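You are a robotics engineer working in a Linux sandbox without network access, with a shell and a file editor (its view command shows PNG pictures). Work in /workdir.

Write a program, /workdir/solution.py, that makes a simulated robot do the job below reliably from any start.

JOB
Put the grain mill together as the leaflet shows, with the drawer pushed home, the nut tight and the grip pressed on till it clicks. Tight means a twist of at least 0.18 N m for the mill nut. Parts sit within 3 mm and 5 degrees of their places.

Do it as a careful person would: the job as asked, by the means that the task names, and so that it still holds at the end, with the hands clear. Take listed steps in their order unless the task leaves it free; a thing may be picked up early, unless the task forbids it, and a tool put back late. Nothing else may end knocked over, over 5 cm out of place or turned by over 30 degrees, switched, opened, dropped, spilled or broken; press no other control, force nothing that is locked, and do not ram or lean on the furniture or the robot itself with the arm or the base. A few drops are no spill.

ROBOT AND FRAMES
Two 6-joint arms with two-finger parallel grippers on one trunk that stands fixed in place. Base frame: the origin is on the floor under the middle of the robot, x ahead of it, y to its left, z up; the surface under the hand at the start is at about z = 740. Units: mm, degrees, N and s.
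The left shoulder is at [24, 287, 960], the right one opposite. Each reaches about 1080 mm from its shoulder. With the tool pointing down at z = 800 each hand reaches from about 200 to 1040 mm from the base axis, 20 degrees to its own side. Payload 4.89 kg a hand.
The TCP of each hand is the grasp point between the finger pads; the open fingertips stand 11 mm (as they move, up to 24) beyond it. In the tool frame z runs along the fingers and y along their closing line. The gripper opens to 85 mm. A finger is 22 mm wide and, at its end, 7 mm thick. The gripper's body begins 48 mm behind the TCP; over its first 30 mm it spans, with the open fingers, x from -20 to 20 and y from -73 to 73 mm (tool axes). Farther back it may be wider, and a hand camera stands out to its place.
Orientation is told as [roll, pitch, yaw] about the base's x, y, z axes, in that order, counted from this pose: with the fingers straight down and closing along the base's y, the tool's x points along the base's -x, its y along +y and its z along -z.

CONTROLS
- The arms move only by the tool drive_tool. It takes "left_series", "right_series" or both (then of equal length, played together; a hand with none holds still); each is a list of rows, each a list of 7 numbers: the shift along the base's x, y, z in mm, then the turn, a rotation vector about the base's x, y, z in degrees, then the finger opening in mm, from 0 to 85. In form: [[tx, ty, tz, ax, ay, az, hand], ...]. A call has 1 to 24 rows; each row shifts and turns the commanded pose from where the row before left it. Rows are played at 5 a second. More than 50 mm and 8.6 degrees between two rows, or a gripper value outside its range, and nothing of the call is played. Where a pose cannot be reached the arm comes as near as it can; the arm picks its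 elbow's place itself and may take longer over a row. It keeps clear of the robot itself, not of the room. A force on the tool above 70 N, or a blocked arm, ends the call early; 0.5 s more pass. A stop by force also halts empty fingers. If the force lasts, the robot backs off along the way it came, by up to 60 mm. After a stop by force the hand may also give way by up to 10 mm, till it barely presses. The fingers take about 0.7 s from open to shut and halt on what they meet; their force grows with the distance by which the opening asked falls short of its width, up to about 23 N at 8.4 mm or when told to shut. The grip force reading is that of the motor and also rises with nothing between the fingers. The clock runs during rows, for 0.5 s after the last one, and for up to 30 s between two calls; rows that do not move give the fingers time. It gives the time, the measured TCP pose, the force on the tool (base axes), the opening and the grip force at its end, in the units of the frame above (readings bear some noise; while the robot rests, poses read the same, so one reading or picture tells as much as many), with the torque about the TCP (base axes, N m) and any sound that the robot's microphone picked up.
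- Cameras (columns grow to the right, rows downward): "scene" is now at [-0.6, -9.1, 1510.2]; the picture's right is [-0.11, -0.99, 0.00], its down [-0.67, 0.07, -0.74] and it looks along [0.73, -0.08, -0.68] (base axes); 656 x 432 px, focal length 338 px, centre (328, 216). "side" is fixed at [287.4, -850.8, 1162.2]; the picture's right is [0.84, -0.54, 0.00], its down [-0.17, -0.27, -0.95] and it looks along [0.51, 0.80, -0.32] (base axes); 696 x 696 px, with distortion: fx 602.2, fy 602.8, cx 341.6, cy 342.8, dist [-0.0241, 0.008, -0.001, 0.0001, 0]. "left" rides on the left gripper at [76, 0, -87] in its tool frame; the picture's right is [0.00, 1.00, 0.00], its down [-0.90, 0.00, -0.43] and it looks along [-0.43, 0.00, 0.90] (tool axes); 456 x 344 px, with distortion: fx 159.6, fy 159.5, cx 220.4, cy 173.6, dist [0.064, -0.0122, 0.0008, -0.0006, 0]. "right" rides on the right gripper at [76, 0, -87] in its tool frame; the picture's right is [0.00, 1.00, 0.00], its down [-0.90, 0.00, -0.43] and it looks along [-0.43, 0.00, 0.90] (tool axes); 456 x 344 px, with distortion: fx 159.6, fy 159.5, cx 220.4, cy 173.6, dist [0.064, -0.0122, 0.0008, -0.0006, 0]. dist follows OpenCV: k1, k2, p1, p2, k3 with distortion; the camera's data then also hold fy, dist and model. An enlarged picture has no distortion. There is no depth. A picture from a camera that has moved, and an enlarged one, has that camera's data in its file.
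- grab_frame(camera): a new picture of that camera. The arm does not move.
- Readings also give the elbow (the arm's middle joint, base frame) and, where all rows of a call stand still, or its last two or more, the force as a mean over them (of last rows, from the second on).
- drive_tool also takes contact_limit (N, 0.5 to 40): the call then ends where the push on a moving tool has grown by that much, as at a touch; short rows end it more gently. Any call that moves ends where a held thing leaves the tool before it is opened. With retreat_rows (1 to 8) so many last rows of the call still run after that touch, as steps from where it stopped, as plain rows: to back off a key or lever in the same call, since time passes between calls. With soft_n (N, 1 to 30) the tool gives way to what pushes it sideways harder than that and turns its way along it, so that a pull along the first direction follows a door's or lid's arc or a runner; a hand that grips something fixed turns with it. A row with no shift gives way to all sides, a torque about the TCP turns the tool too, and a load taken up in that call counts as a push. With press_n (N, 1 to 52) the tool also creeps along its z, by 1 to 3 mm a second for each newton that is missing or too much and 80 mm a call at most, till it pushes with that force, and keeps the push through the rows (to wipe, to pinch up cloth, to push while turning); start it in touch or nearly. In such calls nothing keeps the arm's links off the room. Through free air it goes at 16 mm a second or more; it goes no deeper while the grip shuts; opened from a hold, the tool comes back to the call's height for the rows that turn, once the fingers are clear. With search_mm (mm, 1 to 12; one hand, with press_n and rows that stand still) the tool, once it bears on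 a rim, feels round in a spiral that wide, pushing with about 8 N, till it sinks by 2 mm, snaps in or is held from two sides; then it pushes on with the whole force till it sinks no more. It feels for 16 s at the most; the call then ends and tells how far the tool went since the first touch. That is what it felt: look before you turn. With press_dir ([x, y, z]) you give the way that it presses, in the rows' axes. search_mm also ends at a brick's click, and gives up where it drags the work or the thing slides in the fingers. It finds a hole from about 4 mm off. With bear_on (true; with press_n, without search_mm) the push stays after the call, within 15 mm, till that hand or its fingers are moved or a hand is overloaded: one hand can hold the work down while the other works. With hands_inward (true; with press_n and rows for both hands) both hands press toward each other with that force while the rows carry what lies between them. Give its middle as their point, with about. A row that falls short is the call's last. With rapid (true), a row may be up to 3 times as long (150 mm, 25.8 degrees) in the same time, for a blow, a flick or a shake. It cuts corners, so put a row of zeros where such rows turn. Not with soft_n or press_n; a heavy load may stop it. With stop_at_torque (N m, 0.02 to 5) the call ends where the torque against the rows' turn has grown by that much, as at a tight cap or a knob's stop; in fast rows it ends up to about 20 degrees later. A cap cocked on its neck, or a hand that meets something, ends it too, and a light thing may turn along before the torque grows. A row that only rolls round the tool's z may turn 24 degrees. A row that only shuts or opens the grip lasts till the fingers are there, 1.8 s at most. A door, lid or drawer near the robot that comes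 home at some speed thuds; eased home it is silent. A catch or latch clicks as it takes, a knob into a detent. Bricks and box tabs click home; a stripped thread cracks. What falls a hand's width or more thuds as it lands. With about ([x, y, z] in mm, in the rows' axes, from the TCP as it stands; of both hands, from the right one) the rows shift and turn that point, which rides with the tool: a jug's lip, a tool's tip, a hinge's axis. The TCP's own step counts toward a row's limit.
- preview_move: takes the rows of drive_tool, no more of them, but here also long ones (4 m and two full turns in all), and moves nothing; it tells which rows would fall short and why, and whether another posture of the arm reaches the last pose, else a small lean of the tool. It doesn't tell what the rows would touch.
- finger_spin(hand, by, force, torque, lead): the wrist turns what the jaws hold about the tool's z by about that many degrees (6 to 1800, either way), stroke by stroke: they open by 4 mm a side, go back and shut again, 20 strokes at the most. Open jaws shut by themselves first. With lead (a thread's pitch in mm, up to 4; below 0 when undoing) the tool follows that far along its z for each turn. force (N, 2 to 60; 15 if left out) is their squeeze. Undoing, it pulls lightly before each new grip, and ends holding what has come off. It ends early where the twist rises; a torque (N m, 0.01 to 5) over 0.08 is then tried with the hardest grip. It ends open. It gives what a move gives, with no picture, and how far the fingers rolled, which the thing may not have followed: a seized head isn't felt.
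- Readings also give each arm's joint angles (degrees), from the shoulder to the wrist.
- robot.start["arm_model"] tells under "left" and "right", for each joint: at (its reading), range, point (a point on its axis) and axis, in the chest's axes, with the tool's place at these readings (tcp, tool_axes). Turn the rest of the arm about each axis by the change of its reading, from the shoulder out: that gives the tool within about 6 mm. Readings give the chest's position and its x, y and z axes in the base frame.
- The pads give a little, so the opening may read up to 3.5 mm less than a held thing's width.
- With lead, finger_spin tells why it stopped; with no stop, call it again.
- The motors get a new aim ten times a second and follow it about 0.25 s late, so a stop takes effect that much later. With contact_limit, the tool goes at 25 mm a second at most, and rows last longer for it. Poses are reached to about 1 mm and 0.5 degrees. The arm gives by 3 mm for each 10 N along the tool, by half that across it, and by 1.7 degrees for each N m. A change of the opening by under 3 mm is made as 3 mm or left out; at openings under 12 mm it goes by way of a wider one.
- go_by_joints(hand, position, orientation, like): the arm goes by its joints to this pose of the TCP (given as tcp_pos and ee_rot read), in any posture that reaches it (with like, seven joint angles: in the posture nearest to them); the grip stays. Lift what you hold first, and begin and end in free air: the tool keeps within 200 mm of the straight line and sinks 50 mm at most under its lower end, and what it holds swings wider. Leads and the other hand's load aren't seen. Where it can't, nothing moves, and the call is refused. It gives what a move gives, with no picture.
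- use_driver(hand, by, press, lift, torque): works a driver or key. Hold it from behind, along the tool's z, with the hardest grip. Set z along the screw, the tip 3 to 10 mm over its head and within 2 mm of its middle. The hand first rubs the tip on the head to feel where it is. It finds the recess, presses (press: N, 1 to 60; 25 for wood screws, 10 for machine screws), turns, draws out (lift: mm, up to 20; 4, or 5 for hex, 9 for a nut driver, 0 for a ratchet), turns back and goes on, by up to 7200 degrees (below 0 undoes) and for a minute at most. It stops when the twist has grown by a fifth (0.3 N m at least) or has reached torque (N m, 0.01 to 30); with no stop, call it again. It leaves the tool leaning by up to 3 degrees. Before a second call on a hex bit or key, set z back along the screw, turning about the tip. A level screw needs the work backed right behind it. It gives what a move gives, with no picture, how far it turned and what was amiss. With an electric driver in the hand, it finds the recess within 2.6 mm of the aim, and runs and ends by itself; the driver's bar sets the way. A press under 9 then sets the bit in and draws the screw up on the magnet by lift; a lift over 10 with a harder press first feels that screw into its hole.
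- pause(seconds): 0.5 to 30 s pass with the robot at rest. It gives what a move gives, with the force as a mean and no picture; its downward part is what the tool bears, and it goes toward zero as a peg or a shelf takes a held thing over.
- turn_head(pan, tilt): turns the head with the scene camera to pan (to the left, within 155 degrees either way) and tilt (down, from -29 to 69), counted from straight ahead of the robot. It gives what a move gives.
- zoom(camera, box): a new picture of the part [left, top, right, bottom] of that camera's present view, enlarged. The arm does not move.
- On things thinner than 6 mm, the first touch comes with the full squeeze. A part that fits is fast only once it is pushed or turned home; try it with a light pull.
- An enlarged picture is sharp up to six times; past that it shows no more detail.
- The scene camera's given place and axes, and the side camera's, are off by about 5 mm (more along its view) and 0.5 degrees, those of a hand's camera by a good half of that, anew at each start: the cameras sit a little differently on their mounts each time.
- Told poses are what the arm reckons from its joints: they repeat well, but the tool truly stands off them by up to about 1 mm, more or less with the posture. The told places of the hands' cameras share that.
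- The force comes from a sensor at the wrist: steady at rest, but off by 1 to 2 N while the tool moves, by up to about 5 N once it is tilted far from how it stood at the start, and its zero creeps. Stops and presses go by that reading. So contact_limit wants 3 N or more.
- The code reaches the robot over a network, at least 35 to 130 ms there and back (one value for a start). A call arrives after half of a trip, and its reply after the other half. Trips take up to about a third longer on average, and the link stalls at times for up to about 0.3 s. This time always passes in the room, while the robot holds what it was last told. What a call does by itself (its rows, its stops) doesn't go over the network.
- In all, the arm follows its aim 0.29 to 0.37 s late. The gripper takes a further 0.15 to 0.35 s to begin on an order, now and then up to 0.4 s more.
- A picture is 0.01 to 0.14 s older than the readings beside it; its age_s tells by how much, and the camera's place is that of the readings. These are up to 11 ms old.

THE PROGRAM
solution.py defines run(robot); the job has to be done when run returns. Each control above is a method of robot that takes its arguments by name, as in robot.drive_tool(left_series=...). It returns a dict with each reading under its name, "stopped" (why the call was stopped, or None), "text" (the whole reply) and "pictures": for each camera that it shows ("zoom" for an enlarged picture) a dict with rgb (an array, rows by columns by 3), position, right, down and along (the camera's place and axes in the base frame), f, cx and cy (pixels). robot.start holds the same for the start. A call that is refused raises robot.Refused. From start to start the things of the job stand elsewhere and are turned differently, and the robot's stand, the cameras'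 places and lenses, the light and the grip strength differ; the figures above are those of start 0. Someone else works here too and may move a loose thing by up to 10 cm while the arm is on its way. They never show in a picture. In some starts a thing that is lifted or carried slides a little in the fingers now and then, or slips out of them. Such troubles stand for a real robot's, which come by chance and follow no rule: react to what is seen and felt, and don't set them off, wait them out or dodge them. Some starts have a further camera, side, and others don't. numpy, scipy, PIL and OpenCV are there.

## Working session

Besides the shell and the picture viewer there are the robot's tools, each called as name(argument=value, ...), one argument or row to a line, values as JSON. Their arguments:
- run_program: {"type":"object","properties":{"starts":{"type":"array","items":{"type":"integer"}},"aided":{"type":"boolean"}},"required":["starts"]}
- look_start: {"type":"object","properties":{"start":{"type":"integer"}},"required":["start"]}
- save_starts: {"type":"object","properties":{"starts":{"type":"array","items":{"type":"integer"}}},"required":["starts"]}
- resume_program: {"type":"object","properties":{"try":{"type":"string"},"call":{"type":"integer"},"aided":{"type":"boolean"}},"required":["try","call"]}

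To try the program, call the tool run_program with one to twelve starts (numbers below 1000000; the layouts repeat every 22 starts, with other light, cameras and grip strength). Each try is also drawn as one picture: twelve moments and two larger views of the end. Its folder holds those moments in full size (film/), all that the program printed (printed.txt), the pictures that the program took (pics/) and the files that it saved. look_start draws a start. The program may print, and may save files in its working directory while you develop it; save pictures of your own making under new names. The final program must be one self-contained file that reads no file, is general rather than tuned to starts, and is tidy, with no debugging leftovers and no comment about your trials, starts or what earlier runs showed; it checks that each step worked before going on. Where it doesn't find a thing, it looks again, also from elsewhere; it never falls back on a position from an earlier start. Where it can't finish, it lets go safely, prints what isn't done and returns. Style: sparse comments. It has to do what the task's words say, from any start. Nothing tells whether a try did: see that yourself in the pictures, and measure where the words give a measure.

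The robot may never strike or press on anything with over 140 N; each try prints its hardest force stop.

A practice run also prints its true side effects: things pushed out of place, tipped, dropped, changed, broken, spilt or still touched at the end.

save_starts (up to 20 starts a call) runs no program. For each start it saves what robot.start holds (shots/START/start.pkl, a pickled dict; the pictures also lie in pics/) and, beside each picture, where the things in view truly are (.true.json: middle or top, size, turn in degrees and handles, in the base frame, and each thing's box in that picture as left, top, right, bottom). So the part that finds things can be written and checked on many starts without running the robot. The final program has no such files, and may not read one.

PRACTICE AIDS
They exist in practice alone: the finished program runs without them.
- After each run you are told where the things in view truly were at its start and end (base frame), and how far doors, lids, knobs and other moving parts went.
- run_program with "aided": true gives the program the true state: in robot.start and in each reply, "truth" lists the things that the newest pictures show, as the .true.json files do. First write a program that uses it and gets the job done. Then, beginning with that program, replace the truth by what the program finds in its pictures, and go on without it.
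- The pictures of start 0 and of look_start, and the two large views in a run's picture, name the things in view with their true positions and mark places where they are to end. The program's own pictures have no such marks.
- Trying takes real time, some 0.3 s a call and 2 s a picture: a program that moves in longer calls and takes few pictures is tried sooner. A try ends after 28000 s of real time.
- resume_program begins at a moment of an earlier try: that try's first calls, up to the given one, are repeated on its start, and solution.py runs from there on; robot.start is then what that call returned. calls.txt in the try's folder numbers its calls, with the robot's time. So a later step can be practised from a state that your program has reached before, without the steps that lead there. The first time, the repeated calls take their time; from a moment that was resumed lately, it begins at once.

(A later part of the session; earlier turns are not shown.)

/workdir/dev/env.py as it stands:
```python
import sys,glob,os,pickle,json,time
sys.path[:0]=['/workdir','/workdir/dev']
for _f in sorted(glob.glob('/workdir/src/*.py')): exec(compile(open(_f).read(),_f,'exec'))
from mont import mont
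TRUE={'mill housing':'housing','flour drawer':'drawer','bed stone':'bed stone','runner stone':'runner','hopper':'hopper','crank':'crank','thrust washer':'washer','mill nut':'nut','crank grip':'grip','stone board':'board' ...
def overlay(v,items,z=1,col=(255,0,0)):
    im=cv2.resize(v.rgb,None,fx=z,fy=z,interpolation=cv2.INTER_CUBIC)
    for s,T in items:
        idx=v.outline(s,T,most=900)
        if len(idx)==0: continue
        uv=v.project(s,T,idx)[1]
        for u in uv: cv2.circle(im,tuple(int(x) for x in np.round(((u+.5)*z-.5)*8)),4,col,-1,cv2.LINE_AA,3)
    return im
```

```bash
cd /workdir; ls; ls dev src runs | head -120; wc -l src/*
```

```text
__pycache__
build.py
dev
lib0.py
mont.py
pics
runs
shots
show_truth.py
solution.py
src
start0
dev:
dims.py
ed.py
env.py
fake.py
found_1.pkl
found_10.pkl
found_2.pkl
found_3.pkl
found_4.pkl
found_5.pkl
found_7.pkl
found_8.pkl
found_9.pkl
harness.py
lg.sh
margins.py
meas.pkl
meas2.pkl
measure.py
measure2.py
ov.py
rp.py
show.py
solution_027.py
solution_036.py
solution_042.py
solution_047.py
src_027
src_029
src_035
src_036
src_042
src_047
stub.py
sv.py
t28.py
t7.py
t_col.py
t_cover.py
t_cover2.py
t_find.py
t_find2.py
t_fur.py
t_g.py
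t_kin.py
t_leaf.py
t_level.py
t_low.py
t_mem.py
t_misc.py
t_notch.py
t_paint.py
t_paint2.py
t_plan.py
t_right.py
t_seat.py
t_show.py
t_tube.py

runs:
002_start0
003_start0
004_start0
005_start0
006_start0
006_start1
006_start10
006_start2
006_start3
006_start4
006_start5
006_start6
006_start7
006_start8
006_start9
007_start0
007_start4
008_start0
008_start1
008_start10
008_start2
008_start3
008_start4
008_start5
008_start6
008_start7
008_start8
008_start9
009_start0
010_start0
011_start0
012_start0
013_start0
014_start0
015_start0
016_start0
017_start0
018_start0
019_start0
020_start0
021_start0
022_start0
023_start1
023_start2
023_start3
023_start4
024_start0
024_start1
024_start2
024_start3
024_start4
024_start5
025_start0
025_start1
025_start2
025_start3
025_start4
025_start5
026_start10
   210 src/a_geo.py
   113 src/b_parts.py
   145 src/c_see.py
   307 src/cc_find.py
   189 src/d_arm.py
   255 src/e_hand.py
    81 src/ee_grasp.py
   218 src/f_cell.py
   403 src/g_work.py
   454 src/h_job.py
     7 src/i_run.py
  2382 total
```

```bash
cd /workdir; cat dev/harness.py; cat dev/stub.py; cat build.py; diff -r dev/src_047 src
```

```text
exec(open('/workdir/dev/env.py').read())
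TRUTH={}; STATE={'n':0,'cell':None}
np.set_printoptions(suppress=True,precision=2,linewidth=200)
def log(*a):
    c=STATE['cell']; t=c.reading['time_s'] if c else 0
    with open('log.txt','a') as f: print(f'{t:6.1f}',*a,file=f)
def dump_view(v):
    return dict(pic=dict(rgb=v.rgb,f=v.f,cx=v.centre[0]-PIXEL_SHIFT,cy=v.centre[1]-PIXEL_SHIFT,position=v.told[:3,3],right=v.told[:3,0],down=v.told[:3,1],along=v.told[:3,2]),hand=v.camera,pose=v.blockers[0][1],w=[k for k,g in Gripper.made.items() if g.shape is v.blockers[0][0]][0],
      load=[([k for k,s in SHAPES.items() if s is b[0]][0],b[1]) for b in v.blockers[1:]],mount=v.mounts[v.camera])
def snap(tag,views,items):
    STATE['n']+=1; f=f"snap_{STATE['n']:03d}_{tag.replace(' ','_')}"; c=STATE['cell']
    if not views: return
    ims=[cv2.resize(overlay(v,items),(456,344)) for v in views]; k=min(len(ims),4); ims+=[ims[0]*0]*(-len(ims)%k)
    cv2.imwrite(f+'.jpg',np.vstack([np.hstack(ims[i:i+k]) for i in range(0,len(ims),k)])[...,::-1],[cv2.IMWRITE_JPEG_QUALITY,92])
    pickle.dump(dict(views=[dump_view(v) for v in views],poses=dict(c.poses),fit=[T for _,T in items],truth=dict(TRUTH)),open(f+'.pkl','wb'))
def err(name,T):
    n=name.split(':')[0]; tr=[t for k,t in TRUTH.items() if TRUE.get(k)==n]
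    if T is None or not tr: return ''
    P=apply(T,SHAPES[n].tris.reshape(-1,3)); m=apply(T,SHAPES[n].middle); t=min(tr,key=lambda t:np.linalg.norm(t['centre']-m))
    return f"ERR{(m-t['centre']).round(1)} yaw{wrap(heading(T[:3,0])-t['yaw']):.1f} t{t['tilt']}"
class Spy:
    def __init__(s,robot): s.r=robot; s.start=robot.start; s.Refused=robot.Refused; s.n=0; s.see(robot.start)
    def see(s,r):
        for t in r.get('truth',[]): TRUTH[t['name']]=t
    def __getattr__(s,name):
        def f(**k):
            s.n+=1; r=getattr(s.r,name)(**k); s.see(r)
            if name not in('zoom','grab_frame'):
                with open('replies.txt','a') as o: print(s.n,name,{a:b for a,b in k.items() if 'series' not in a},r['text'].replace('\n','; ')[:1500],file=o)
            return r
        return f
def save_state(c,tag):
    c.call('pause',seconds=0.5)
    if tag=='setback': tag+=str(c.robot.n)
    pickle.dump(dict(poses=c.poses,fitted=c.fitted,mounts=c.mounts,unexplored=c.unexplored,truth=TRUTH,n=c.robot.n,start={k:c.robot.start[k] for k in('arm_model','chest position','pictures')},
      hands=[(h.opening,h.holds,h.hold,h.held_width) for h in c.hands],extra={k:v for k,v in c.__dict__.items() if k not in('robot','reading','hands','mounts','poses','fitted','unexplored','rounds','devviews','troubles')}),open(f'state_{tag}.pkl','wb'))
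    log("STATE",tag,c.robot.n)
def make(robot,state=None):
    spy=Spy(robot)
    if state:
        S=pickle.load(open(state,'rb')); spy.start={**robot.start,**S['start']}; spy.n=S['n']
    c=Assembler(spy); c.reading=robot.start; STATE['cell']=c
    if state:
        c.poses,c.fitted,c.unexplored=S['poses'],S['fitted'],S['unexplored']; c.mounts.update(S['mounts']); TRUTH.update(S['truth']); c.__dict__.update(S['extra']); c.lost={k:v if isinstance(v,list) else [v] for k,v in c.lost.items()}
        for h,v in zip(c.hands,S['hands']): h.opening,h.holds,h.hold,h.held_width=v
    return c

def drive(c,first=None):
    import traceback
    try:
        if first is None: c.assemble()
        else:
            if callable(first): first(c)
            c.fit_rest(['washer','nut'])
        c.clear_hands(); log('DONE'); print('DONE',c.reading['time_s'])
    except Exception as e:
        log(traceback.format_exc()); print('FAILED',repr(e)); save_state(c,'fail')


def inject(c,names,seed=0):
    """drops each named part once on its way to the mill"""
    rng=np.random.default_rng(seed+int(abs(c.hands[0].pose[0,3])*10)); todo={n:rng.choice([0,0,0,1,2]) for n in names}; plain=Hand.travel
    def travel(self,goal):
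        n=self.holds
        if n in todo and goal[2,3]>TABLE+(60 if n=='drawer' else 170):
            if todo[n]: todo[n]-=1
            else:
                del todo[n]
                if not self.other.parked: self.other.travel(self.other.home)
                way=self.route(goal,c.relief(),30); k=rng.integers(len(way)//3,len(way)+1); self.follow(way[:max(k,1)],30)
                at=self.pose@self.hold; self.holds=None; self.set_fingers(self.width+16); c.call('pause',seconds=2)
                log('INJECT',n,at[:3,3].round(),'mill',c.poses['housing'][:3,3].round()); c.lose(n,'was dropped on purpose',at)
        return plain(self,goal)
    Hand.travel=travel
    return c


def rebuild(c, mill, fitted, lost, near):
    c.unexplored=None
    c.poses['housing']=mill; c.fitted=list(fitted)
    for n in fitted: c.poses[n]=mill@SEATS[n]
    for h in c.hands:
        h.set_fingers(85)
    c.clear_hands()
    for h in c.hands[::-1]: c.calibrate(h)
    for n in fitted: c.poses[n]=c.poses['housing']@SEATS[n]
    c.take_stock(c.scan(),[n for n in SOUGHT if n not in fitted and n!=lost])
    c.lost[lost]=[np.array(near,float)]; c.unsure.add(lost)
    save_state(c,'rebuilt')
    c.survey()
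def restart(robot,k):
    S=pickle.load(open(f'/workdir/shots/{k}/start.pkl','rb'))
    robot.start={**S,**robot.start,'pictures':S['pictures']}
    return make(robot)
exec(open('/workdir/dev/harness.py').read())
def run(robot):
    drive(make(robot))
import glob,re
parts=[''.join(l for l in open(f) if not l.rstrip().endswith('# DEV')).strip('\n') for f in sorted(glob.glob('/workdir/src/*.py'))]
open('/workdir/solution.py','w').write('\n\n\n'.join(parts)+'\n')
diff -r dev/src_047/ee_grasp.py src/ee_grasp.py
33,34c33,35
<               for grasp in pinches(both_ways(shift(z=4) @ turn('z', spin)), width, 18, range(-30, 31, 10),
<                                    (1, 3, 6, 9, 11), range(-15, 16, 5), cost)],
---
>               for depth, tip in ((1, 5), (3, 10), (6, 15), (9, 15), (11, 15))
>               for grasp in pinches(both_ways(shift(z=4) @ turn('z', spin)), width, 18, range(-30, 31, 10), (depth,),
>                                    range(-tip, tip + 1, 5), cost + (11 - depth) / 6)],
79c80
<         tight.append(Grasp(spin @ g.frame @ off, spin @ g.settled @ off, g.width, opening, g.cost + 8))
---
>         tight.append(Grasp(spin @ g.frame @ off, spin @ g.settled @ off, g.width, opening, g.cost + 10 - 3 * z))
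diff -r dev/src_047/f_cell.py src/f_cell.py
25c25
<         self.unsure, self.lost = set(), {}
---
>         self.unsure, self.lost, self.missed = set(), {}, []
123c123
<         for half_turn in (0, 180):
---
>         for spin in range(0, 360, 90):
125c125
<             pose, share = fit(shape, self.poses['housing'] @ turn('z', half_turn), views, (5, 5, 0.1, 0.02, 0.02, 2),
---
>             pose, share = fit(shape, self.poses['housing'] @ turn('z', spin), views, (5, 5, 0.1, 0.02, 0.02, 2),
diff -r dev/src_047/g_work.py src/g_work.py
80a81,82
>         for T in self.missed:
>             cost += 8 * (np.linalg.norm(at[:, :3, 3] - T[:3, 3], axis=1) < 14) * (abs(at[:, :3, 1] @ T[:3, 1]) > 0.85)
309a312
>         self.missed.append(self.poses[name] @ grasp.frame)
324a328
>         self.missed.clear()
diff -r dev/src_047/h_job.py src/h_job.py
10c10
< TRIES = 8
---
> TRIES = 11
66c66
<         """Gets a part into a hand, in a grasp from which it can be fitted."""
---
>         """Gets a part into a hand, in a grasp from which it can be fitted; if need be, by way of an open spot."""
71c71
<             hand = self.take(name, self.way_in(name), slot=name == 'bed stone')
---
>             hand = len(self.missed) < 2 and self.take(name, self.way_in(name), slot=name == 'bed stone')
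```

```bash
cd /workdir; cat src/a_geo.py src/b_parts.py
```

```text
"""Assembles the grain mill: finds each part by fitting its shape to the hand cameras' pictures, plans a
clear grasp and path, fits the part by sight and touch, and checks it before going on."""
import contextlib
import itertools
from collections import namedtuple
from functools import cached_property, lru_cache, partial

import cv2
import numpy as np
from scipy.ndimage import grey_closing
from scipy.spatial import cKDTree
from scipy.spatial.transform import Rotation

UP = np.array([0.0, 0.0, 1.0])


def best_of(results):
    """Of results that begin with a score, the one with the highest."""
    return max(results, key=lambda result: result[0])


# ---------------------------------------------------------------- poses

def turn(axis, degrees):
    axis = np.eye(3)['xyz'.index(axis)] if isinstance(axis, str) else unit(axis)
    T = np.eye(4)
    T[:3, :3] = Rotation.from_rotvec(axis * degrees, degrees=True).as_matrix()
    return T


def shift(x=0.0, y=0.0, z=0.0):
    T = np.eye(4)
    T[:3, 3] = x, y, z
    return T


def inverse(T):
    I = np.eye(4)
    I[:3, :3] = T[:3, :3].T
    I[:3, 3] = -T[:3, :3].T @ T[:3, 3]
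    return I


def apply(T, points):
    return np.asarray(points, float) @ T[:3, :3].T + T[:3, 3]


def unit(v):
    v = np.asarray(v, float)
    return v / np.maximum(np.linalg.norm(v, axis=-1, keepdims=True), 1e-12)


def wrap(angle, period=360.0):
    return (angle + period / 2) % period - period / 2


def alike(A, B, millimetres, degrees):
    return distance(A, B) <= millimetres and np.linalg.norm(twist_between(A, B)) <= degrees


def heading(v):
    return float(np.degrees(np.arctan2(v[1], v[0])))


def angle_between(a, b):
    return float(np.degrees(np.arccos(np.clip(unit(a) @ unit(b), -1, 1))))


def twist_between(A, B):
    return Rotation.from_matrix(B[:3, :3] @ A[:3, :3].T).as_rotvec(degrees=True)


def distance(A, B):
    return float(np.linalg.norm(A[:3, 3] - B[:3, 3]))


def nudged(T, step, about=None):
    """T shifted by step[:3] and turned by step[3:] (degrees) round a point, by default its own origin."""
    about = T[:3, 3] if about is None else about
    D = np.eye(4)
    D[:3, :3] = Rotation.from_rotvec(step[3:], degrees=True).as_matrix()
    D[:3, 3] = about + step[:3] - D[:3, :3] @ about
    return D @ T


# ---------------------------------------------------------------- shapes

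class Shape:
    """Coloured triangles, and edges that each know the normals of their two faces."""

    def __init__(self):
        self.tris, self.paint, self.edges = [], [], []
        self.frame = np.eye(4)

    def at(self, frame):
        self.frame = frame
        return self

    def face(self, corners, paint):
        corners = apply(self.frame, corners)
        for i in range(1, len(corners) - 1):
            self.tris.append(corners[[0, i, i + 1]])
            self.paint.append(paint)
        return self

    def edge(self, a, b, n1, n2, sharp=True):
        R = self.frame[:3, :3]
        self.edges.append([*apply(self.frame, a), *apply(self.frame, b), *R @ n1, *R @ n2, sharp])

    def wall(self, outline, z0, z1, paint, rims=(True, True)):
        outline = np.asarray(outline, float)
        sides = np.roll(outline, -1, 0) - outline
        normals = unit(np.c_[sides[:, 1], -sides[:, 0], np.zeros(len(sides))])
        for i, (a, b) in enumerate(zip(outline, outline + sides)):
            self.face([(*a, z0), (*b, z0), (*b, z1), (*a, z1)], paint)
            self.edge((*a, z0), (*a, z1), normals[i - 1], normals[i], normals[i - 1] @ normals[i] < 0.8)
            for z, n, wanted in ((z0, -UP, rims[0]), (z1, UP, rims[1])):
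                if wanted:
                    self.edge((*a, z), (*b, z), normals[i], n)
        return self

    def prism(self, outline, z0, z1, paint, rims=(True, True)):
        self.face([(*p, z1) for p in outline], paint)
        self.face([(*p, z0) for p in outline[::-1]], paint)
        return self.wall(outline, z0, z1, paint, rims)

    def box(self, x0, x1, y0, y1, z0, z1, paint, rims=(True, True)):
        return self.prism(rectangle(x0, x1, y0, y1), z0, z1, paint, rims)

    def lathe(self, profile, paint, n=36):
        """Turns (radius, height) points, listed with the solid on their left, about z."""
        profile = np.asarray(profile, float)
        paints = [paint] * len(profile) if isinstance(paint, str) else paint
        slopes, closed = unit(np.diff(profile, axis=0)), (profile[0] == profile[-1]).all()

        def point(j, k):
            a = 2 * np.pi * k / n
            return profile[j, 0] * np.cos(a), profile[j, 0] * np.sin(a), profile[j, 1]

        def normal(j, k):
            a = 2 * np.pi * (k + 0.5) / n
            return np.array([slopes[j, 1] * np.cos(a), slopes[j, 1] * np.sin(a), -slopes[j, 0]])

        for j, k in itertools.product(range(len(slopes)), range(n)):
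            self.face([point(j, k), point(j, k + 1), point(j + 1, k + 1), point(j + 1, k)], paints[j])
            self.edge(point(j, k), point(j + 1, k), normal(j, k - 1), normal(j, k), False)
            if (j or closed) and profile[j, 0] > 0:
                sharp = slopes[j - 1] @ slopes[j] < 0.75 or paints[j - 1] != paints[j]
                self.edge(point(j, k), point(j, k + 1), normal(j - 1, k), normal(j, k), sharp)
        return self

    def done(self, spacing=2.0):
        tris, edges = np.array(self.tris), np.array(self.edges, float)
        cross = np.cross(tris[:, 1] - tris[:, 0], tris[:, 2] - tris[:, 0])
        area = np.linalg.norm(cross, axis=1) / 2
        real = area > 1e-6
        self.tris, self.normals, area = tris[real], unit(cross[real]), area[real]
        self.paint = np.array(self.paint)[real]

        length = np.linalg.norm(edges[:, 3:6] - edges[:, :3], axis=1)
        counts = np.maximum(1, np.round(length / spacing)).astype(int)
        self.owner = np.repeat(np.arange(len(edges)), counts)
        self.along = np.concatenate([(np.arange(c) + 0.5) / c for c in counts])[:, None]
        e = edges[self.owner]
        self.dots = e[:, :3] + self.along * (e[:, 3:6] - e[:, :3])
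        self.tangents, self.sides = unit(e[:, 3:6] - e[:, :3]), e[:, 6:12].reshape(-1, 2, 3)
        self.sharp, self.span = e[:, 12] > 0, (length / counts)[self.owner]

        rng = np.random.default_rng(0)
        count = int(np.clip(area.sum() / 20, 600, 3000))
        marks = (np.arange(count) + 0.5) / count * area.sum()
        self.skin_face = rng.permutation(np.searchsorted(np.cumsum(area), marks))
        self.skin = np.einsum('nk,nkj->nj', rng.dirichlet(np.ones(3), count), self.tris[self.skin_face])
        corners = self.tris.reshape(-1, 3)
        self.low, self.high = corners.min(0), corners.max(0)
        self.middle = (self.low + self.high) / 2
        self.radius = float(np.linalg.norm(corners - self.middle, axis=1).max())
        cloud = np.vstack([corners, self.dots, self.skin])
        self.cloud = cloud[np.unique(np.floor(cloud / 5).astype(int), axis=0, return_index=True)[1]]
        return self

    def exposed(self, pose, count=60):
        """A few surface points and edge points that are not turned towards the floor."""
        up = pose[2, :3]
        skin = np.flatnonzero(self.normals[self.skin_face] @ up > -0.1)[:count]
        level = self.sides @ up
        dots = np.flatnonzero(np.where(self.sharp, level.max(1) > -0.1, np.abs(level.mean(1)) < 0.65))
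        return skin, np.random.default_rng(0).permutation(dots)[:2 * count]


def rectangle(x0, x1, y0, y1):
    return [(x0, y0), (x1, y0), (x1, y1), (x0, y1)]


def arc(x, y, radius, start, end, n):
    return [(x + radius * np.cos(a), y + radius * np.sin(a)) for a in np.radians(np.linspace(start, end, n))]


def ring(radius, count):
    return np.array([(x, y, 0) for x, y in arc(0, 0, radius, 0, 360 - 360 / count, count)])


def rounded_square(half, radius):
    c = half - radius
    return [p for k, (x, y) in enumerate(((c, c), (-c, c), (-c, -c), (c, -c)))
            for p in arc(x, y, radius, 90 * k, 90 * k + 90, 6)]


def hexagon(across, start=0.0):
    return arc(0, 0, across / np.sqrt(3), start, start + 300, 6)
# ---------------------------------------------------------------- the things on the table (mm)

TABLE = 740.0
BOARD = 8.0
SHAFT_TOP = 203.0
CRANK_THROW = 85.0


def housing_shape():
    s = Shape().prism(rounded_square(84.7, 18), 0, 13.5, 'iron')
    s.wall([(-54.7, -49.3), (-43.3, -49.3), (-43.3, 48), (43.3, 48), (43.3, -49.3), (54.7, -49.3), (54.7, 60),
            (-54.7, 60)], 13.5, 70, 'wood', (True, False))
    s.box(-58.6, 58.6, -51, 62.6, 70, 80.8, 'wood')
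    s.lathe([(33.4, 80.8), (33.4, 83.8), (0, 83.8)], 'steel', 48).box(-25.8, 25.8, -1.9, 1.9, 83.8, 87.6, 'steel')
    return s.lathe([(3.9, 83.8), (3.9, SHAFT_TOP - 1.1), (2.8, SHAFT_TOP), (0, SHAFT_TOP)], 'steel', 16).done(2.5)


def drawer_shape():
    s = Shape().box(-51.6, 51.6, -7.6, 0, 0, 52.4, 'wood').box(-39, 39, 89.3, 93.5, 0, 49.8, 'wood')
    s.prism([(37.3, 0), (42.1, 0), (42.1, 91), (39.5, 93.5), (37.3, 93.5)], 0, 51.7, 'wood')
    s.prism([(-37.3, 93.5), (-39.5, 93.5), (-42.1, 91), (-42.1, 0), (-37.3, 0)], 0, 51.7, 'wood')
    s.box(-37.3, 37.3, 0, 89.3, 0, 4, 'wood', (False, False))
    s.at(shift(z=27.8) @ turn('x', 90))
    return s.lathe([(4.5, 7.6), (4.5, 15.2), (8.5, 17), (8.5, 27), (0, 27)], 'brass', 20).done(2.5)


def bed_shape():
    return Shape().lathe([(4.4, 0), (29, 0), (29, 20), (4.4, 20), (4.4, 0)], 'granite', 48).done()


def hex_shape():
    s = Shape().wall(hexagon(17.1, 30), 75.5, 83, 'steel')
    for a, b in zip(hexagon(17.1, 30), hexagon(17.1, 90)):
        s.face([(*np.multiply(a, 0.46), 83), (*a, 83), (*b, 83), (*np.multiply(b, 0.46), 83)], 'steel')
    return s


def runner_shape():
    s = hex_shape().lathe([(4.5, 0), (29, 0), (29, 19.6), (11.8, 19.6), (11.8, 74.3), (10.8, 75.5), (8, 75.5)],
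                          ['granite'] * 3 + ['steel'] * 3, 48)
    return s.lathe([(5.2, 83.02), (4.5, 83.02), (4.5, 0), (5.2, -0.02)], 'dark', 20).done()


def hopper_shape():
    profile = [(34.5, 0), (38.1, 0), (38.1, 46.2), (26.4, 53.2), (52.7, 76), (52.7, 92), (53.2, 92.1), (53.2, 94.3),
               (49, 94.3), (49, 76.2), (18.9, 52.2), (18.9, 48), (34.5, 42), (34.5, 0)]
    return Shape().lathe(profile, ['cream'] * 6 + ['iron'] * 2 + ['cream'] * 5, 48).done(2.5)


def crank_shape():
    hub = arc(0, 0, 16.6, 44, 141, 9)
    side = arc(CRANK_THROW, 0, 11.1, 0, 131, 9) + hub + [(-29.7, 10.5)]
    outline = side + [(x, -y) for x, y in side[:0:-1]]
    s = Shape().wall(outline, 0, 7.8, 'iron').wall(hexagon(17.5, 30)[::-1], 0, 7.8, 'iron')
    pieces = [arc(CRANK_THROW, 0, 11.1, 0, 345, 24), [(8.8, -11.6), (78, -8.4), (78, 8.4), (8.8, 11.6)],
              rectangle(-30, -8.8, -10.5, 10.5)]
    for a in (30, 90, 210, 270):
        pieces.append(arc(0, 0, 10.1, a + 60, a, 2) + arc(0, 0, 16.6, a, a + 60, 5))
    for piece in pieces:
        s.face([(*p, 7.8) for p in piece], 'iron').face([(*p, 0) for p in piece[::-1]], 'iron')
    s.at(shift(-47.8)).lathe([(0, 0), (20.8, 0), (20.8, 10.2), (0, 10.2)], 'iron')
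    return s.at(shift(CRANK_THROW)).lathe([(3.6, 7.8), (3.6, 28.8), (2.6, 29.8), (0, 29.8)], 'steel', 16).done()


def washer_shape():
    return Shape().lathe([(4.25, 0), (12.8, 0), (12.8, 3.8), (4.25, 3.8), (4.25, 0)], 'steel').done()


def nut_shape():
    profile = [(4.2, 0), (9.1, 0), (9.1, 3.2), (14.8, 5.5), (14.8, 14.8), (14.2, 16), (4.2, 16), (4.2, 0)]
    return Shape().lathe(profile, 'brass').done()


def grip_shape():
    profile = [(0, 20), (3.9, 20), (3.9, 0), (8.5, 0), (10.2, 9.7), (14, 22.7), (15.1, 30.9), (12.1, 38.4), (0, 41.5)]
    return Shape().lathe(profile, 'wood').done()


def rests_shape():
    s = Shape()
    for x, y, half_x, half_y in ((29, 84.5, 4.5, 24.5), (-88, 84.5, 4.5, 24.5), (69.5, 0, 4, 15)):
        s.box(x - half_x, x + half_x, y - half_y, y + half_y, BOARD, 2 * BOARD, 'board')
    return s.done()


def leaflet_shape():
    s = Shape().box(-210, 210, -96, 96.5, 0, 5, 'paper', (False, False)).at(shift(0, -99, 6) @ turn('x', -30.6))
    for z in range(0, 300, 10):
        s.face([(x, 0, h) for x, h in rectangle(-210, 210, z, z + 10)], 'paper')
    s.face([(x, -0.1, z) for x, z in rectangle(87, 154.5, 10.5, 79)], 'iron')
    lines = [((-203, 96), (203, 96)), ((-203, 183), (203, 183)), ((-101.5, 9), (-101.5, 183)), ((49, 9), (49, 96))]
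    for corners in (rectangle(-210, 210, 0, 300), rectangle(87, 154.5, 10.5, 79)):
        lines += zip(corners, corners[1:] + corners[:1])
    front = np.array([0.0, -1.0, 0.0])
    for a, b in lines:
        s.edge((a[0], 0, a[1]), (b[0], 0, b[1]), front, front)
    return s.done(6)


SHAPES = {'housing': housing_shape(), 'drawer': drawer_shape(), 'bed stone': bed_shape(), 'runner': runner_shape(),
          'hopper': hopper_shape(), 'crank': crank_shape(), 'washer': washer_shape(), 'nut': nut_shape(),
          'grip': grip_shape(), 'rests': rests_shape(), 'leaflet': leaflet_shape(),
          'board': Shape().box(-120, 120, -130, 130, 0, BOARD, 'board').done(4)}
ROUND = ('bed stone', 'hopper', 'washer', 'nut', 'grip')
# The ways in which each part can rest on a level floor, the usual one first.
ATTITUDES = {name: [turn('y', tilt) for tilt in tilts] for name, tilts in
             {'bed stone': (0, 90, 180), 'runner': (0, 90, 107), 'hopper': (0, 79, 180), 'crank': (0, 187.4),
              'washer': (0, 90), 'nut': (0, 44, 90, 180), 'grip': (78, 0), 'drawer': (0, 180)}.items()}
ATTITUDES['drawer'] += [turn('y', 90) @ turn('z', -6), turn('y', -90) @ turn('z', 6), turn('x', -90)]
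HEX = hex_shape().done(0.7)
TUBE = hex_shape().lathe([(11.8, 50), (11.8, 74.3), (10.8, 75.5), (8, 75.5)], 'steel', 48).done(1.5)
SHAFT_TIP = Shape().at(shift(z=SHAFT_TOP)).lathe([(3.9, -14), (3.9, -1.1), (2.8, 0), (0, 0)], 'steel', 32).done(0.7)
PIN_TIP = Shape().at(shift(CRANK_THROW)).lathe([(3.6, 8), (3.6, 28.3), (2.4, 29.9), (0, 29.9)], 'steel', 32).done(0.7)
```

```bash
cd /workdir; cat src/ee_grasp.py src/f_cell.py
```

```text
# ---------------------------------------------------------------- grasps

Grasp = namedtuple('Grasp', 'frame settled width opening cost')


def pinches(sites, width, gap, leans, depths, sides=(0,), cost=0.0, best_lean=0, per_lean=1 / 15, offsets=(0,)):
    """Grasps that close along each site's y: leaning about that line, tipped across it, and with the fingertips
    some depth beyond the site and some way beside it. A tipped grasp settles into the square one as it closes."""
    for site, lean, side, depth, offset in itertools.product(sites, leans, sides, depths, offsets):
        tool = turn('y', lean) @ DOWN @ shift(offset, 0, depth - fingertip(width))
        yield Grasp(site @ turn('x', side) @ tool, site @ tool, width, min(85, width + gap),
                    cost + abs(abs(lean) - best_lean) * per_lean + abs(side) / 3 + (max(depths) - depth) / 6)


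def around(site, step=20):
    return [turn('z', a) @ site for a in range(0, 360, step)]


def both_ways(site):
    return [site, site @ turn('z', 180)]


TIPPED = (0, -6, 6, -12, 12)
GRASPS = {
    'drawer': [*pinches([T for x in (-23, 23) for T in both_ways(shift(x, -3.8, 33))], 7.6, 18, (0,), (9,), TIPPED),
               *pinches(both_ways(shift(0, -3.8, 46)), 7.6, 18, (0, -12, 12, -24, 24, -36, 36), (7.3,), TIPPED, 4)],
    'bed stone': [*pinches(around(turn('z', 15) @ shift(z=16), 30), 58, 20, (-40, 43), (8,), best_lean=43),
                  *pinches(around(shift(z=16), 30), 58, 20, (-40, 43), (8,), cost=1.5, best_lean=43)],
    'runner': [*pinches(around(shift(z=58)), 23.6, 24, (0, -12, 12, -24, 24, -36, 36), (18,))],
    'hopper': [*pinches([T for site in both_ways(shift(0, 51, 87)) for T in around(site)], 4.5, 20,
                        (0, -10, 10, -20, 20), (7, 10))],
    'crank': [grasp for spin, width, cost in ((26, 31, 0), (-26, 31, 0), (0, 33.5, 2))
              for depth, tip in ((1, 5), (3, 10), (6, 15), (9, 15), (11, 15))
              for grasp in pinches(both_ways(shift(z=4) @ turn('z', spin)), width, 18, range(-30, 31, 10), (depth,),
                                   range(-tip, tip + 1, 5), cost + (11 - depth) / 6)],
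    'washer': [*pinches(around(shift(z=1.9), 15), 25.6, 16, (0, -10, 10), (5.5, 8.5)),
               *pinches(around(shift(z=1.9), 15), 25.6, 12, (0, -10, 10), (-1.5, 0.5), (0, -8, 8, -16, 16), cost=3)],
    'nut': [*pinches(around(shift(z=10.6)), 30, 18, (0,), (3, 5, 7, 9))],
    'grip': [*pinches(both_ways(shift(z=29)), 30, 18, [a for b in range(30, 100, 8) for a in (b, -b)], (6, 9, 12),
                      best_lean=50)]}
PIN_GRASPS = [*pinches(both_ways(shift(CRANK_THROW, 0, 22)), 7.2, 24, (0, -15, 15, -30, 30), (6,))]
SHAFT_GRASPS = [*pinches(around(shift(z=112), 10), 7.8, 34, (-42, 42), (12,), best_lean=42)]


def spare(sites, width, gap, least, most, depths):
    leans = [sign * lean for lean in range(least, most + 1, 10) for sign in (1, -1)]
    return [*pinches(sites, width, gap, leans, depths, cost=1, per_lean=0)]


def endwise(length, depths):
    """Grasps that close along a round part's axis."""
    sites = [T for site in both_ways(np.eye(4)) for T in around(shift(z=length / 2) @ turn('x', 90) @ site, 10)]
    return [*pinches(sites, length, 14, (0,), depths, (0, -12, 12), cost=4)]


# Grasps that only serve to set a part aside or to turn it over.
SPARE_GRASPS = {
    'drawer': spare([T for x in (-55, 55) for T in both_ways(shift(x, -3.8, 22))], 7.6, 18, 180, 180, (12,))
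    + spare([T for x in (-39.7, 39.7) for T in both_ways(shift(x, 45, 36) @ turn('z', 90))], 4.8, 20, 0, 50, (9,)),
    'bed stone': spare(around(shift(z=6)) + around(shift(z=14)), 58, 16, 0, 180, (7,)) + endwise(20, (-12,)),
    'runner': spare(around(shift(z=50)), 23.6, 20, 40, 100, (10,)),
    'hopper': spare(around(shift(z=24)), 76.2, 9, 70, 180, (9,)),
    'crank': spare(both_ways(shift(z=4)), 33.2, 14, 120, 180, (4, 8))
    + [grasp for x in (32, 46, 60) for leans in (range(-40, 41, 10), range(140, 221, 10))
       for grasp in pinches(both_ways(shift(x, 0, 4)), 24 - x / 11, 14, leans, (1, 3, 8), cost=x / 3, per_lean=0)],
    'washer': spare(around(shift(z=1.9)), 25.6, 14, 40, 140, (6,)) + endwise(3.8, (-3,))
    + [*pinches(around(shift(z=1.9), 15), 25.6, 10, (-35, -22, 22, 35), (-1, 0), cost=5, offsets=(-7, 7))],
    'nut': spare(around(shift(z=7)) + around(shift(z=11)), 30, 14, 10, 180, (3, 7)) + endwise(16, (2,)),
    'grip': spare(around(shift(z=29)), 30, 14, 20, 160, (3, 8)) + endwise(41.5, (3, 6))}


@lru_cache(None)
def all_grasps(name):
    """Every grasp of a part, and for tight corners variations of them: off centre, with the fingers barely open."""
    usual, rng, tight = GRASPS[name] + SPARE_GRASPS[name], np.random.default_rng(0), []
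    for k in rng.integers(len(usual), size=4000):
        g, (spin, x, z, lean) = usual[k], rng.uniform((-10, -6, -2, -5), (10, 6, 1, 5))
        spin, off = turn('z', spin * (name in ROUND)), shift(x, 0, z) @ turn('y', lean)
        opening = min(g.opening, g.width + 8)
        tight.append(Grasp(spin @ g.frame @ off, spin @ g.settled @ off, g.width, opening, g.cost + 10 - 3 * z))
    return usual + tight
# ---------------------------------------------------------------- what stands where

PARTS = ('drawer', 'bed stone', 'runner', 'hopper', 'crank', 'washer', 'nut', 'grip')
SOUGHT = ('board:1', 'board:2', 'leaflet', 'hopper', 'drawer', 'runner', 'bed stone', 'rests', 'crank', 'nut', 'grip',
          'washer')
SEATS = {'drawer': shift(0, -49.3, 13.5), 'bed stone': shift(z=84), 'runner': shift(z=104.5), 'hopper': shift(z=81),
         'crank': shift(z=180.2), 'washer': shift(z=188.2), 'nut': shift(z=192), 'grip': shift(CRANK_THROW, 0, 188.2)}
UNKNOWN = Shape().box(0, 900, -800, 800, 0, SHAFT_TOP + 5, 'dark').box(180, 900, -800, 800, 0, 270, 'dark').done(200)
SURE = 0.3
MOUNT_SPREAD = (3, 3, 4, 0.3, 0.3, 0.3)


def shape_of(name):
    return SHAPES[name.split(':')[0]]


class Cell:
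    """The robot, and where each thing is believed to be."""

    def __init__(self, robot):
        self.robot, self.reading = robot, robot.start
        self.mounts = {'left': np.eye(4), 'right': np.eye(4)}
        self.hands = [Hand(self, side) for side in self.mounts]
        self.poses, self.fitted, self.unexplored, self.sounds = {}, [], shift(500, 0, TABLE), ''
        self.unsure, self.lost, self.missed = set(), {}, []
        # A choice among no candidates or a pose out of reach ends in a ValueError or LookupError.
        self.troubles = Setback, robot.Refused, ValueError, LookupError
        self.rounds = itertools.cycle([(0, 250, 0), (50, 120, -20), (-60, 400, 20)])

    def call(self, name, **arguments):
        self.reading = getattr(self.robot, name)(**arguments)
        self.sounds += str(self.reading.get('heard', ''))
        if self.reading.get('heard'): log('HEARD', self.reading['heard'])  # DEV
        return self.reading

    def note(self, name, pose):
        """Notes a thing's new pose; the housing takes the fitted parts along."""
        for part in self.fitted * (name == 'housing'):
            self.poses[part] = pose @ inverse(self.poses[name]) @ self.poses[part]
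        self.poses[name] = pose

    def lose(self, name, how, seen_last):
        """Forgets a part's pose. `lost` lists where it went missing, and then where it seemed to be but was not."""
        self.poses.pop(name, None)
        self.lost.setdefault(name, []).append(apply(seen_last, LOOKS[name].anchor))
        self.unsure.add(name)
        raise Setback(f'the {name} {how}')

    def require(self, name):
        if name not in self.poses:
            del self.lost.get(name, [])[1:]
            raise Setback(f'the {name} is not to be seen')

    @property
    def front(self):
        """Where the table's near edge is at the most, judging by the boards on it."""
        return max([T[0, 3] - 420 for name, T in self.poses.items() if name.startswith('board')], default=430)

    def on_mill(self, name):
        return name in self.poses and self.poses[name][2, 3] > TABLE + 60

    def things(self, *but):
        return [(shape_of(name), T) for name, T in self.poses.items() if name not in but]

    def relief(self, *but):
        return Relief(self.things(*but) + ([] if self.unexplored is None else [(UNKNOWN, self.unexplored)]))

    def supported(self, name, pose, sight=-UP):
        """A part's pose, moved along a line of sight until the part just rests on what is under it."""
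        points, relief = apply(pose, SHAPES[name].cloud), Relief(self.things(name))
        floors = np.array([relief.under(points + offset) for offset in ring(3, 6)])
        floors[floors > points[:, 2].min() + 12] = TABLE
        rise = np.clip(0, (floors.min(0) - points[:, 2]).max(), (floors.max(0) - points[:, 2]).max())
        return shift(*sight * rise / sight[2]) @ pose if abs(rise) < 10 else pose

    def scan(self):
        """Pictures of the table from two places for each hand; each scan has other places."""
        x, y, spin = next(self.rounds)
        shots = []
        for hand in self.hands:
            for ahead, lean in ((590 + x, 0), (830 + min(x, 0), -12)):
                attitude = turn('z', spin * hand.outward) @ turn('y', lean) @ DOWN
                hand.travel(shift(ahead, y * hand.outward, 1075) @ attitude)
                shots.append(hand.tiles())
        return shots

    def circle(self, point):
        """Overviews of a place from four sides."""
        overviews, relief = [], self.relief()
        for spin in next(self.rounds)[2] + np.array([45, 135, -135, -45]):
            T = shift(*point[:2], 1075) @ turn('z', spin) @ shift(-54) @ DOWN
            costs = [hand.strain(T[None], relief, [85])[0] + hand.parked for hand in self.hands]
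            if np.isfinite(min(costs)):
                hand = self.hands[np.argmin(costs)]
                hand.travel(T)
                views = hand.tiles()
                self.devviews += views  # DEV
                overviews.append(Overview(views))
        return overviews

    def calibrate(self, hand):
        """Corrects the hand camera's mount from looks at the housing with the wrist turned many ways."""
        shape, relief = SHAPES['housing'], self.relief()
        target, sight = apply(self.poses['housing'], (0, 0, 70)), turn('y', -18)[:3, 2]
        stances = []
        for spin, lean, side in itertools.product(range(0, 360, 20), range(-40, 41, 20), (-25, 0, 25)):
            T = turn('z', spin) @ turn('x', side) @ turn('y', lean) @ DOWN
            ray, eye = T[:3, :3] @ sight, apply(T, CAMERA[:3, 3])
            if ray[2] < -0.68:
                stances.append(shift(*target + ray * (1015 + eye[2] - target[2]) / ray[2] - eye) @ T)
        stances = np.array(stances)
        roomy = relief.room(placed(stances, Gripper.at(85).points)) >= 20
        stances = stances[hand.reaches(stances, relief, 8) & roomy]
        turns = np.einsum('aij,bij->ab', stances[:, :3, :3], stances[:, :3, :3])
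        chosen = [int(turns.sum(1).argmin())]
        while len(chosen) < 5:
            chosen.append(int(turns[:, chosen].max(1).argmin()))
        views = []
        for T in sorted(stances[chosen], key=lambda T: hand.arm.joints(T)[5]):
            hand.travel(T)
            views += hand.view_of(apply(self.poses['housing'], shape.cloud))
        results = []
        for spin in range(0, 360, 90):
            self.mounts[hand.side] = np.eye(4)
            pose, share = fit(shape, self.poses['housing'] @ turn('z', spin), views, (5, 5, 0.1, 0.02, 0.02, 2),
                              (5, 4, 3, 2, 1.2, 0.8, 0.5, 0.5), self.things('housing'), mount_spread=MOUNT_SPREAD)
            results.append((share, pose, self.mounts[hand.side]))
        share, self.poses['housing'], self.mounts[hand.side] = best_of(results)
        snap('calibrate', views, [(shape, self.poses['housing'])])  # DEV
        log('calibrate', hand.side, round(share, 2), self.mounts[hand.side][:3, 3].round(1), err('housing', self.poses['housing']))  # DEV
        if share < 0.6:
            self.mounts[hand.side] = np.eye(4)
            raise Setback('the housing is not where it was')

    def allowed(self, name, places):
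        """Which of the places a thing could be at."""
        x, y, z = places.T
        if name.startswith('board'):
            boards = [T[:3, 3] for key, T in self.poses.items() if key.startswith('board') and key != name]
            return np.all([np.linalg.norm(places - board, axis=1) > 200 for board in boards] + [z < TABLE + 1], 0)
        if name == 'leaflet':
            return (z < TABLE + 1) & (x > self.poses['housing'][0, 3])
        untried = [np.hypot(x - p[0], y - p[1]) > 20 for p in self.lost.get(name, [])[1:][-4:]]
        return np.all(untried + [np.abs(y) < 640, x < self.front + 790], 0)

    def seek(self, name, overviews):
        """The pose of a thing that agrees best with the overviews, and how well."""
        if name == 'rests':
            boards = [T for key, T in self.poses.items() if key.startswith('board')]
            fits = [fit(SHAPES[name], T @ turn('z', a), overviews, [0.01] * 6, (1.5,), self.things(name))
                    for T in boards for a in (0, 180)]
            return best_of([(0.0, None)] + [(share, pose) for pose, share in fits])
        carried = self.fitted * (name == 'housing')
        arguments = name.split(':')[0], overviews, self.things(name, *carried), partial(self.allowed, name)
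        score, pose = search(*arguments)
        if name in self.unsure or (name in PARTS and score < SURE):
            self.unsure.add(name)
            for lie in range(1, len(ATTITUDES[name])):
                agreed, other = search(*arguments, lie)
                # A washer on its rim is unlikely, and any straight edge resembles one.
                score, pose = best_of([(score, pose), (agreed * (0.7 if name == 'washer' else 1), other)])
        if carried and score:
            # Under its parts the housing looks alike from all four sides.
            pose = pose @ turn('z', 90 * round(twist_between(pose, self.poses[name])[2] / 90))
        return score, pose

    def hunt(self, name, overviews):
        """Like `seek`, with more looks at where a part went missing; it may lie any way up, or on its seat."""
        near, others = self.lost[name][0], self.things(name)
        overviews = overviews + self.circle(near)
        snap('circle_' + name, self.devviews, []); pickle.dump((name, self.lost[name], dict(self.poses)), open(f"rummage_{STATE['n']:03d}.pkl", 'wb'))  # DEV
        results = [self.seek(name, overviews), rummage(name, overviews, others, partial(self.allowed, name), near)]
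        if PARTS.index(name) == len(self.fitted):
            seats = [shift(z=z) @ self.poses['housing'] @ SEATS[name] for z in (0, 5, 10)]
            seated = [judge(SHAPES[name], T, overviews, others, (1.5, 1.5, 2, 2, 2, 4)) for T in seats]
            results += [(score, pose) for score, pose in seated if score > 1.4 * SURE]
        for s_, p_ in results: log('rummage', name, round(s_, 2), err(name, p_), p_ is not None and round(angle_between(p_[:3, 2], UP)))  # DEV
        return best_of(results)

    def find(self, name, overviews):
        """Notes where a thing shows in the overviews: where it was, or else wherever it agrees best."""
        score, pose = 0.0, None
        if name in self.poses:
            score, pose = judge(shape_of(name), self.poses[name], overviews, self.things(name), ON_FLOOR)
            log('still', name, round(score, 2), err(name, pose))  # DEV
        if score < 1.4 * SURE or name in self.unsure:
            score, pose = best_of([(score, pose), self.seek(name, overviews)])
            log('find', name, round(score, 2), err(name, pose))  # DEV
        if score < 1.8 * SURE and name in self.lost:
            score, pose = self.hunt(name, overviews)
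        if score > SURE:
            self.note(name, self.supported(name, pose) if name in PARTS else pose)

    def take_stock(self, shots, names):
        overviews = [Overview(views) for views in shots]
        self.devviews = [view for views in shots for view in views]; snap('scan', self.devviews, [])  # DEV
        for name in sorted(names, key=lambda name: name in self.lost):
            self.find(name, overviews)
        self.require('housing')

    def explore(self):
        """The first look over the table; until it is done, the arms keep above whatever may stand there."""
        shots = self.scan()
        self.take_stock(shots, ['housing'])
        self.unexplored = shift(self.poses['housing'][0, 3] - 120, 0, TABLE)
        for hand in self.hands[::-1]:
            self.calibrate(hand)
        self.take_stock(shots, SOUGHT)
        for _ in range(2):
            missing = [name for name in SOUGHT if name not in self.poses]
            if set(missing) - {'rests'}:
                self.take_stock(self.scan(), missing)
        self.unexplored = None

    def survey(self):
        """Looks over the table again for everything that is not yet part of the mill."""
        loose = [name for name in SOUGHT if name not in self.fitted and not self.on_mill(name)]
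        self.take_stock(self.scan(), ['housing'] + loose)
```

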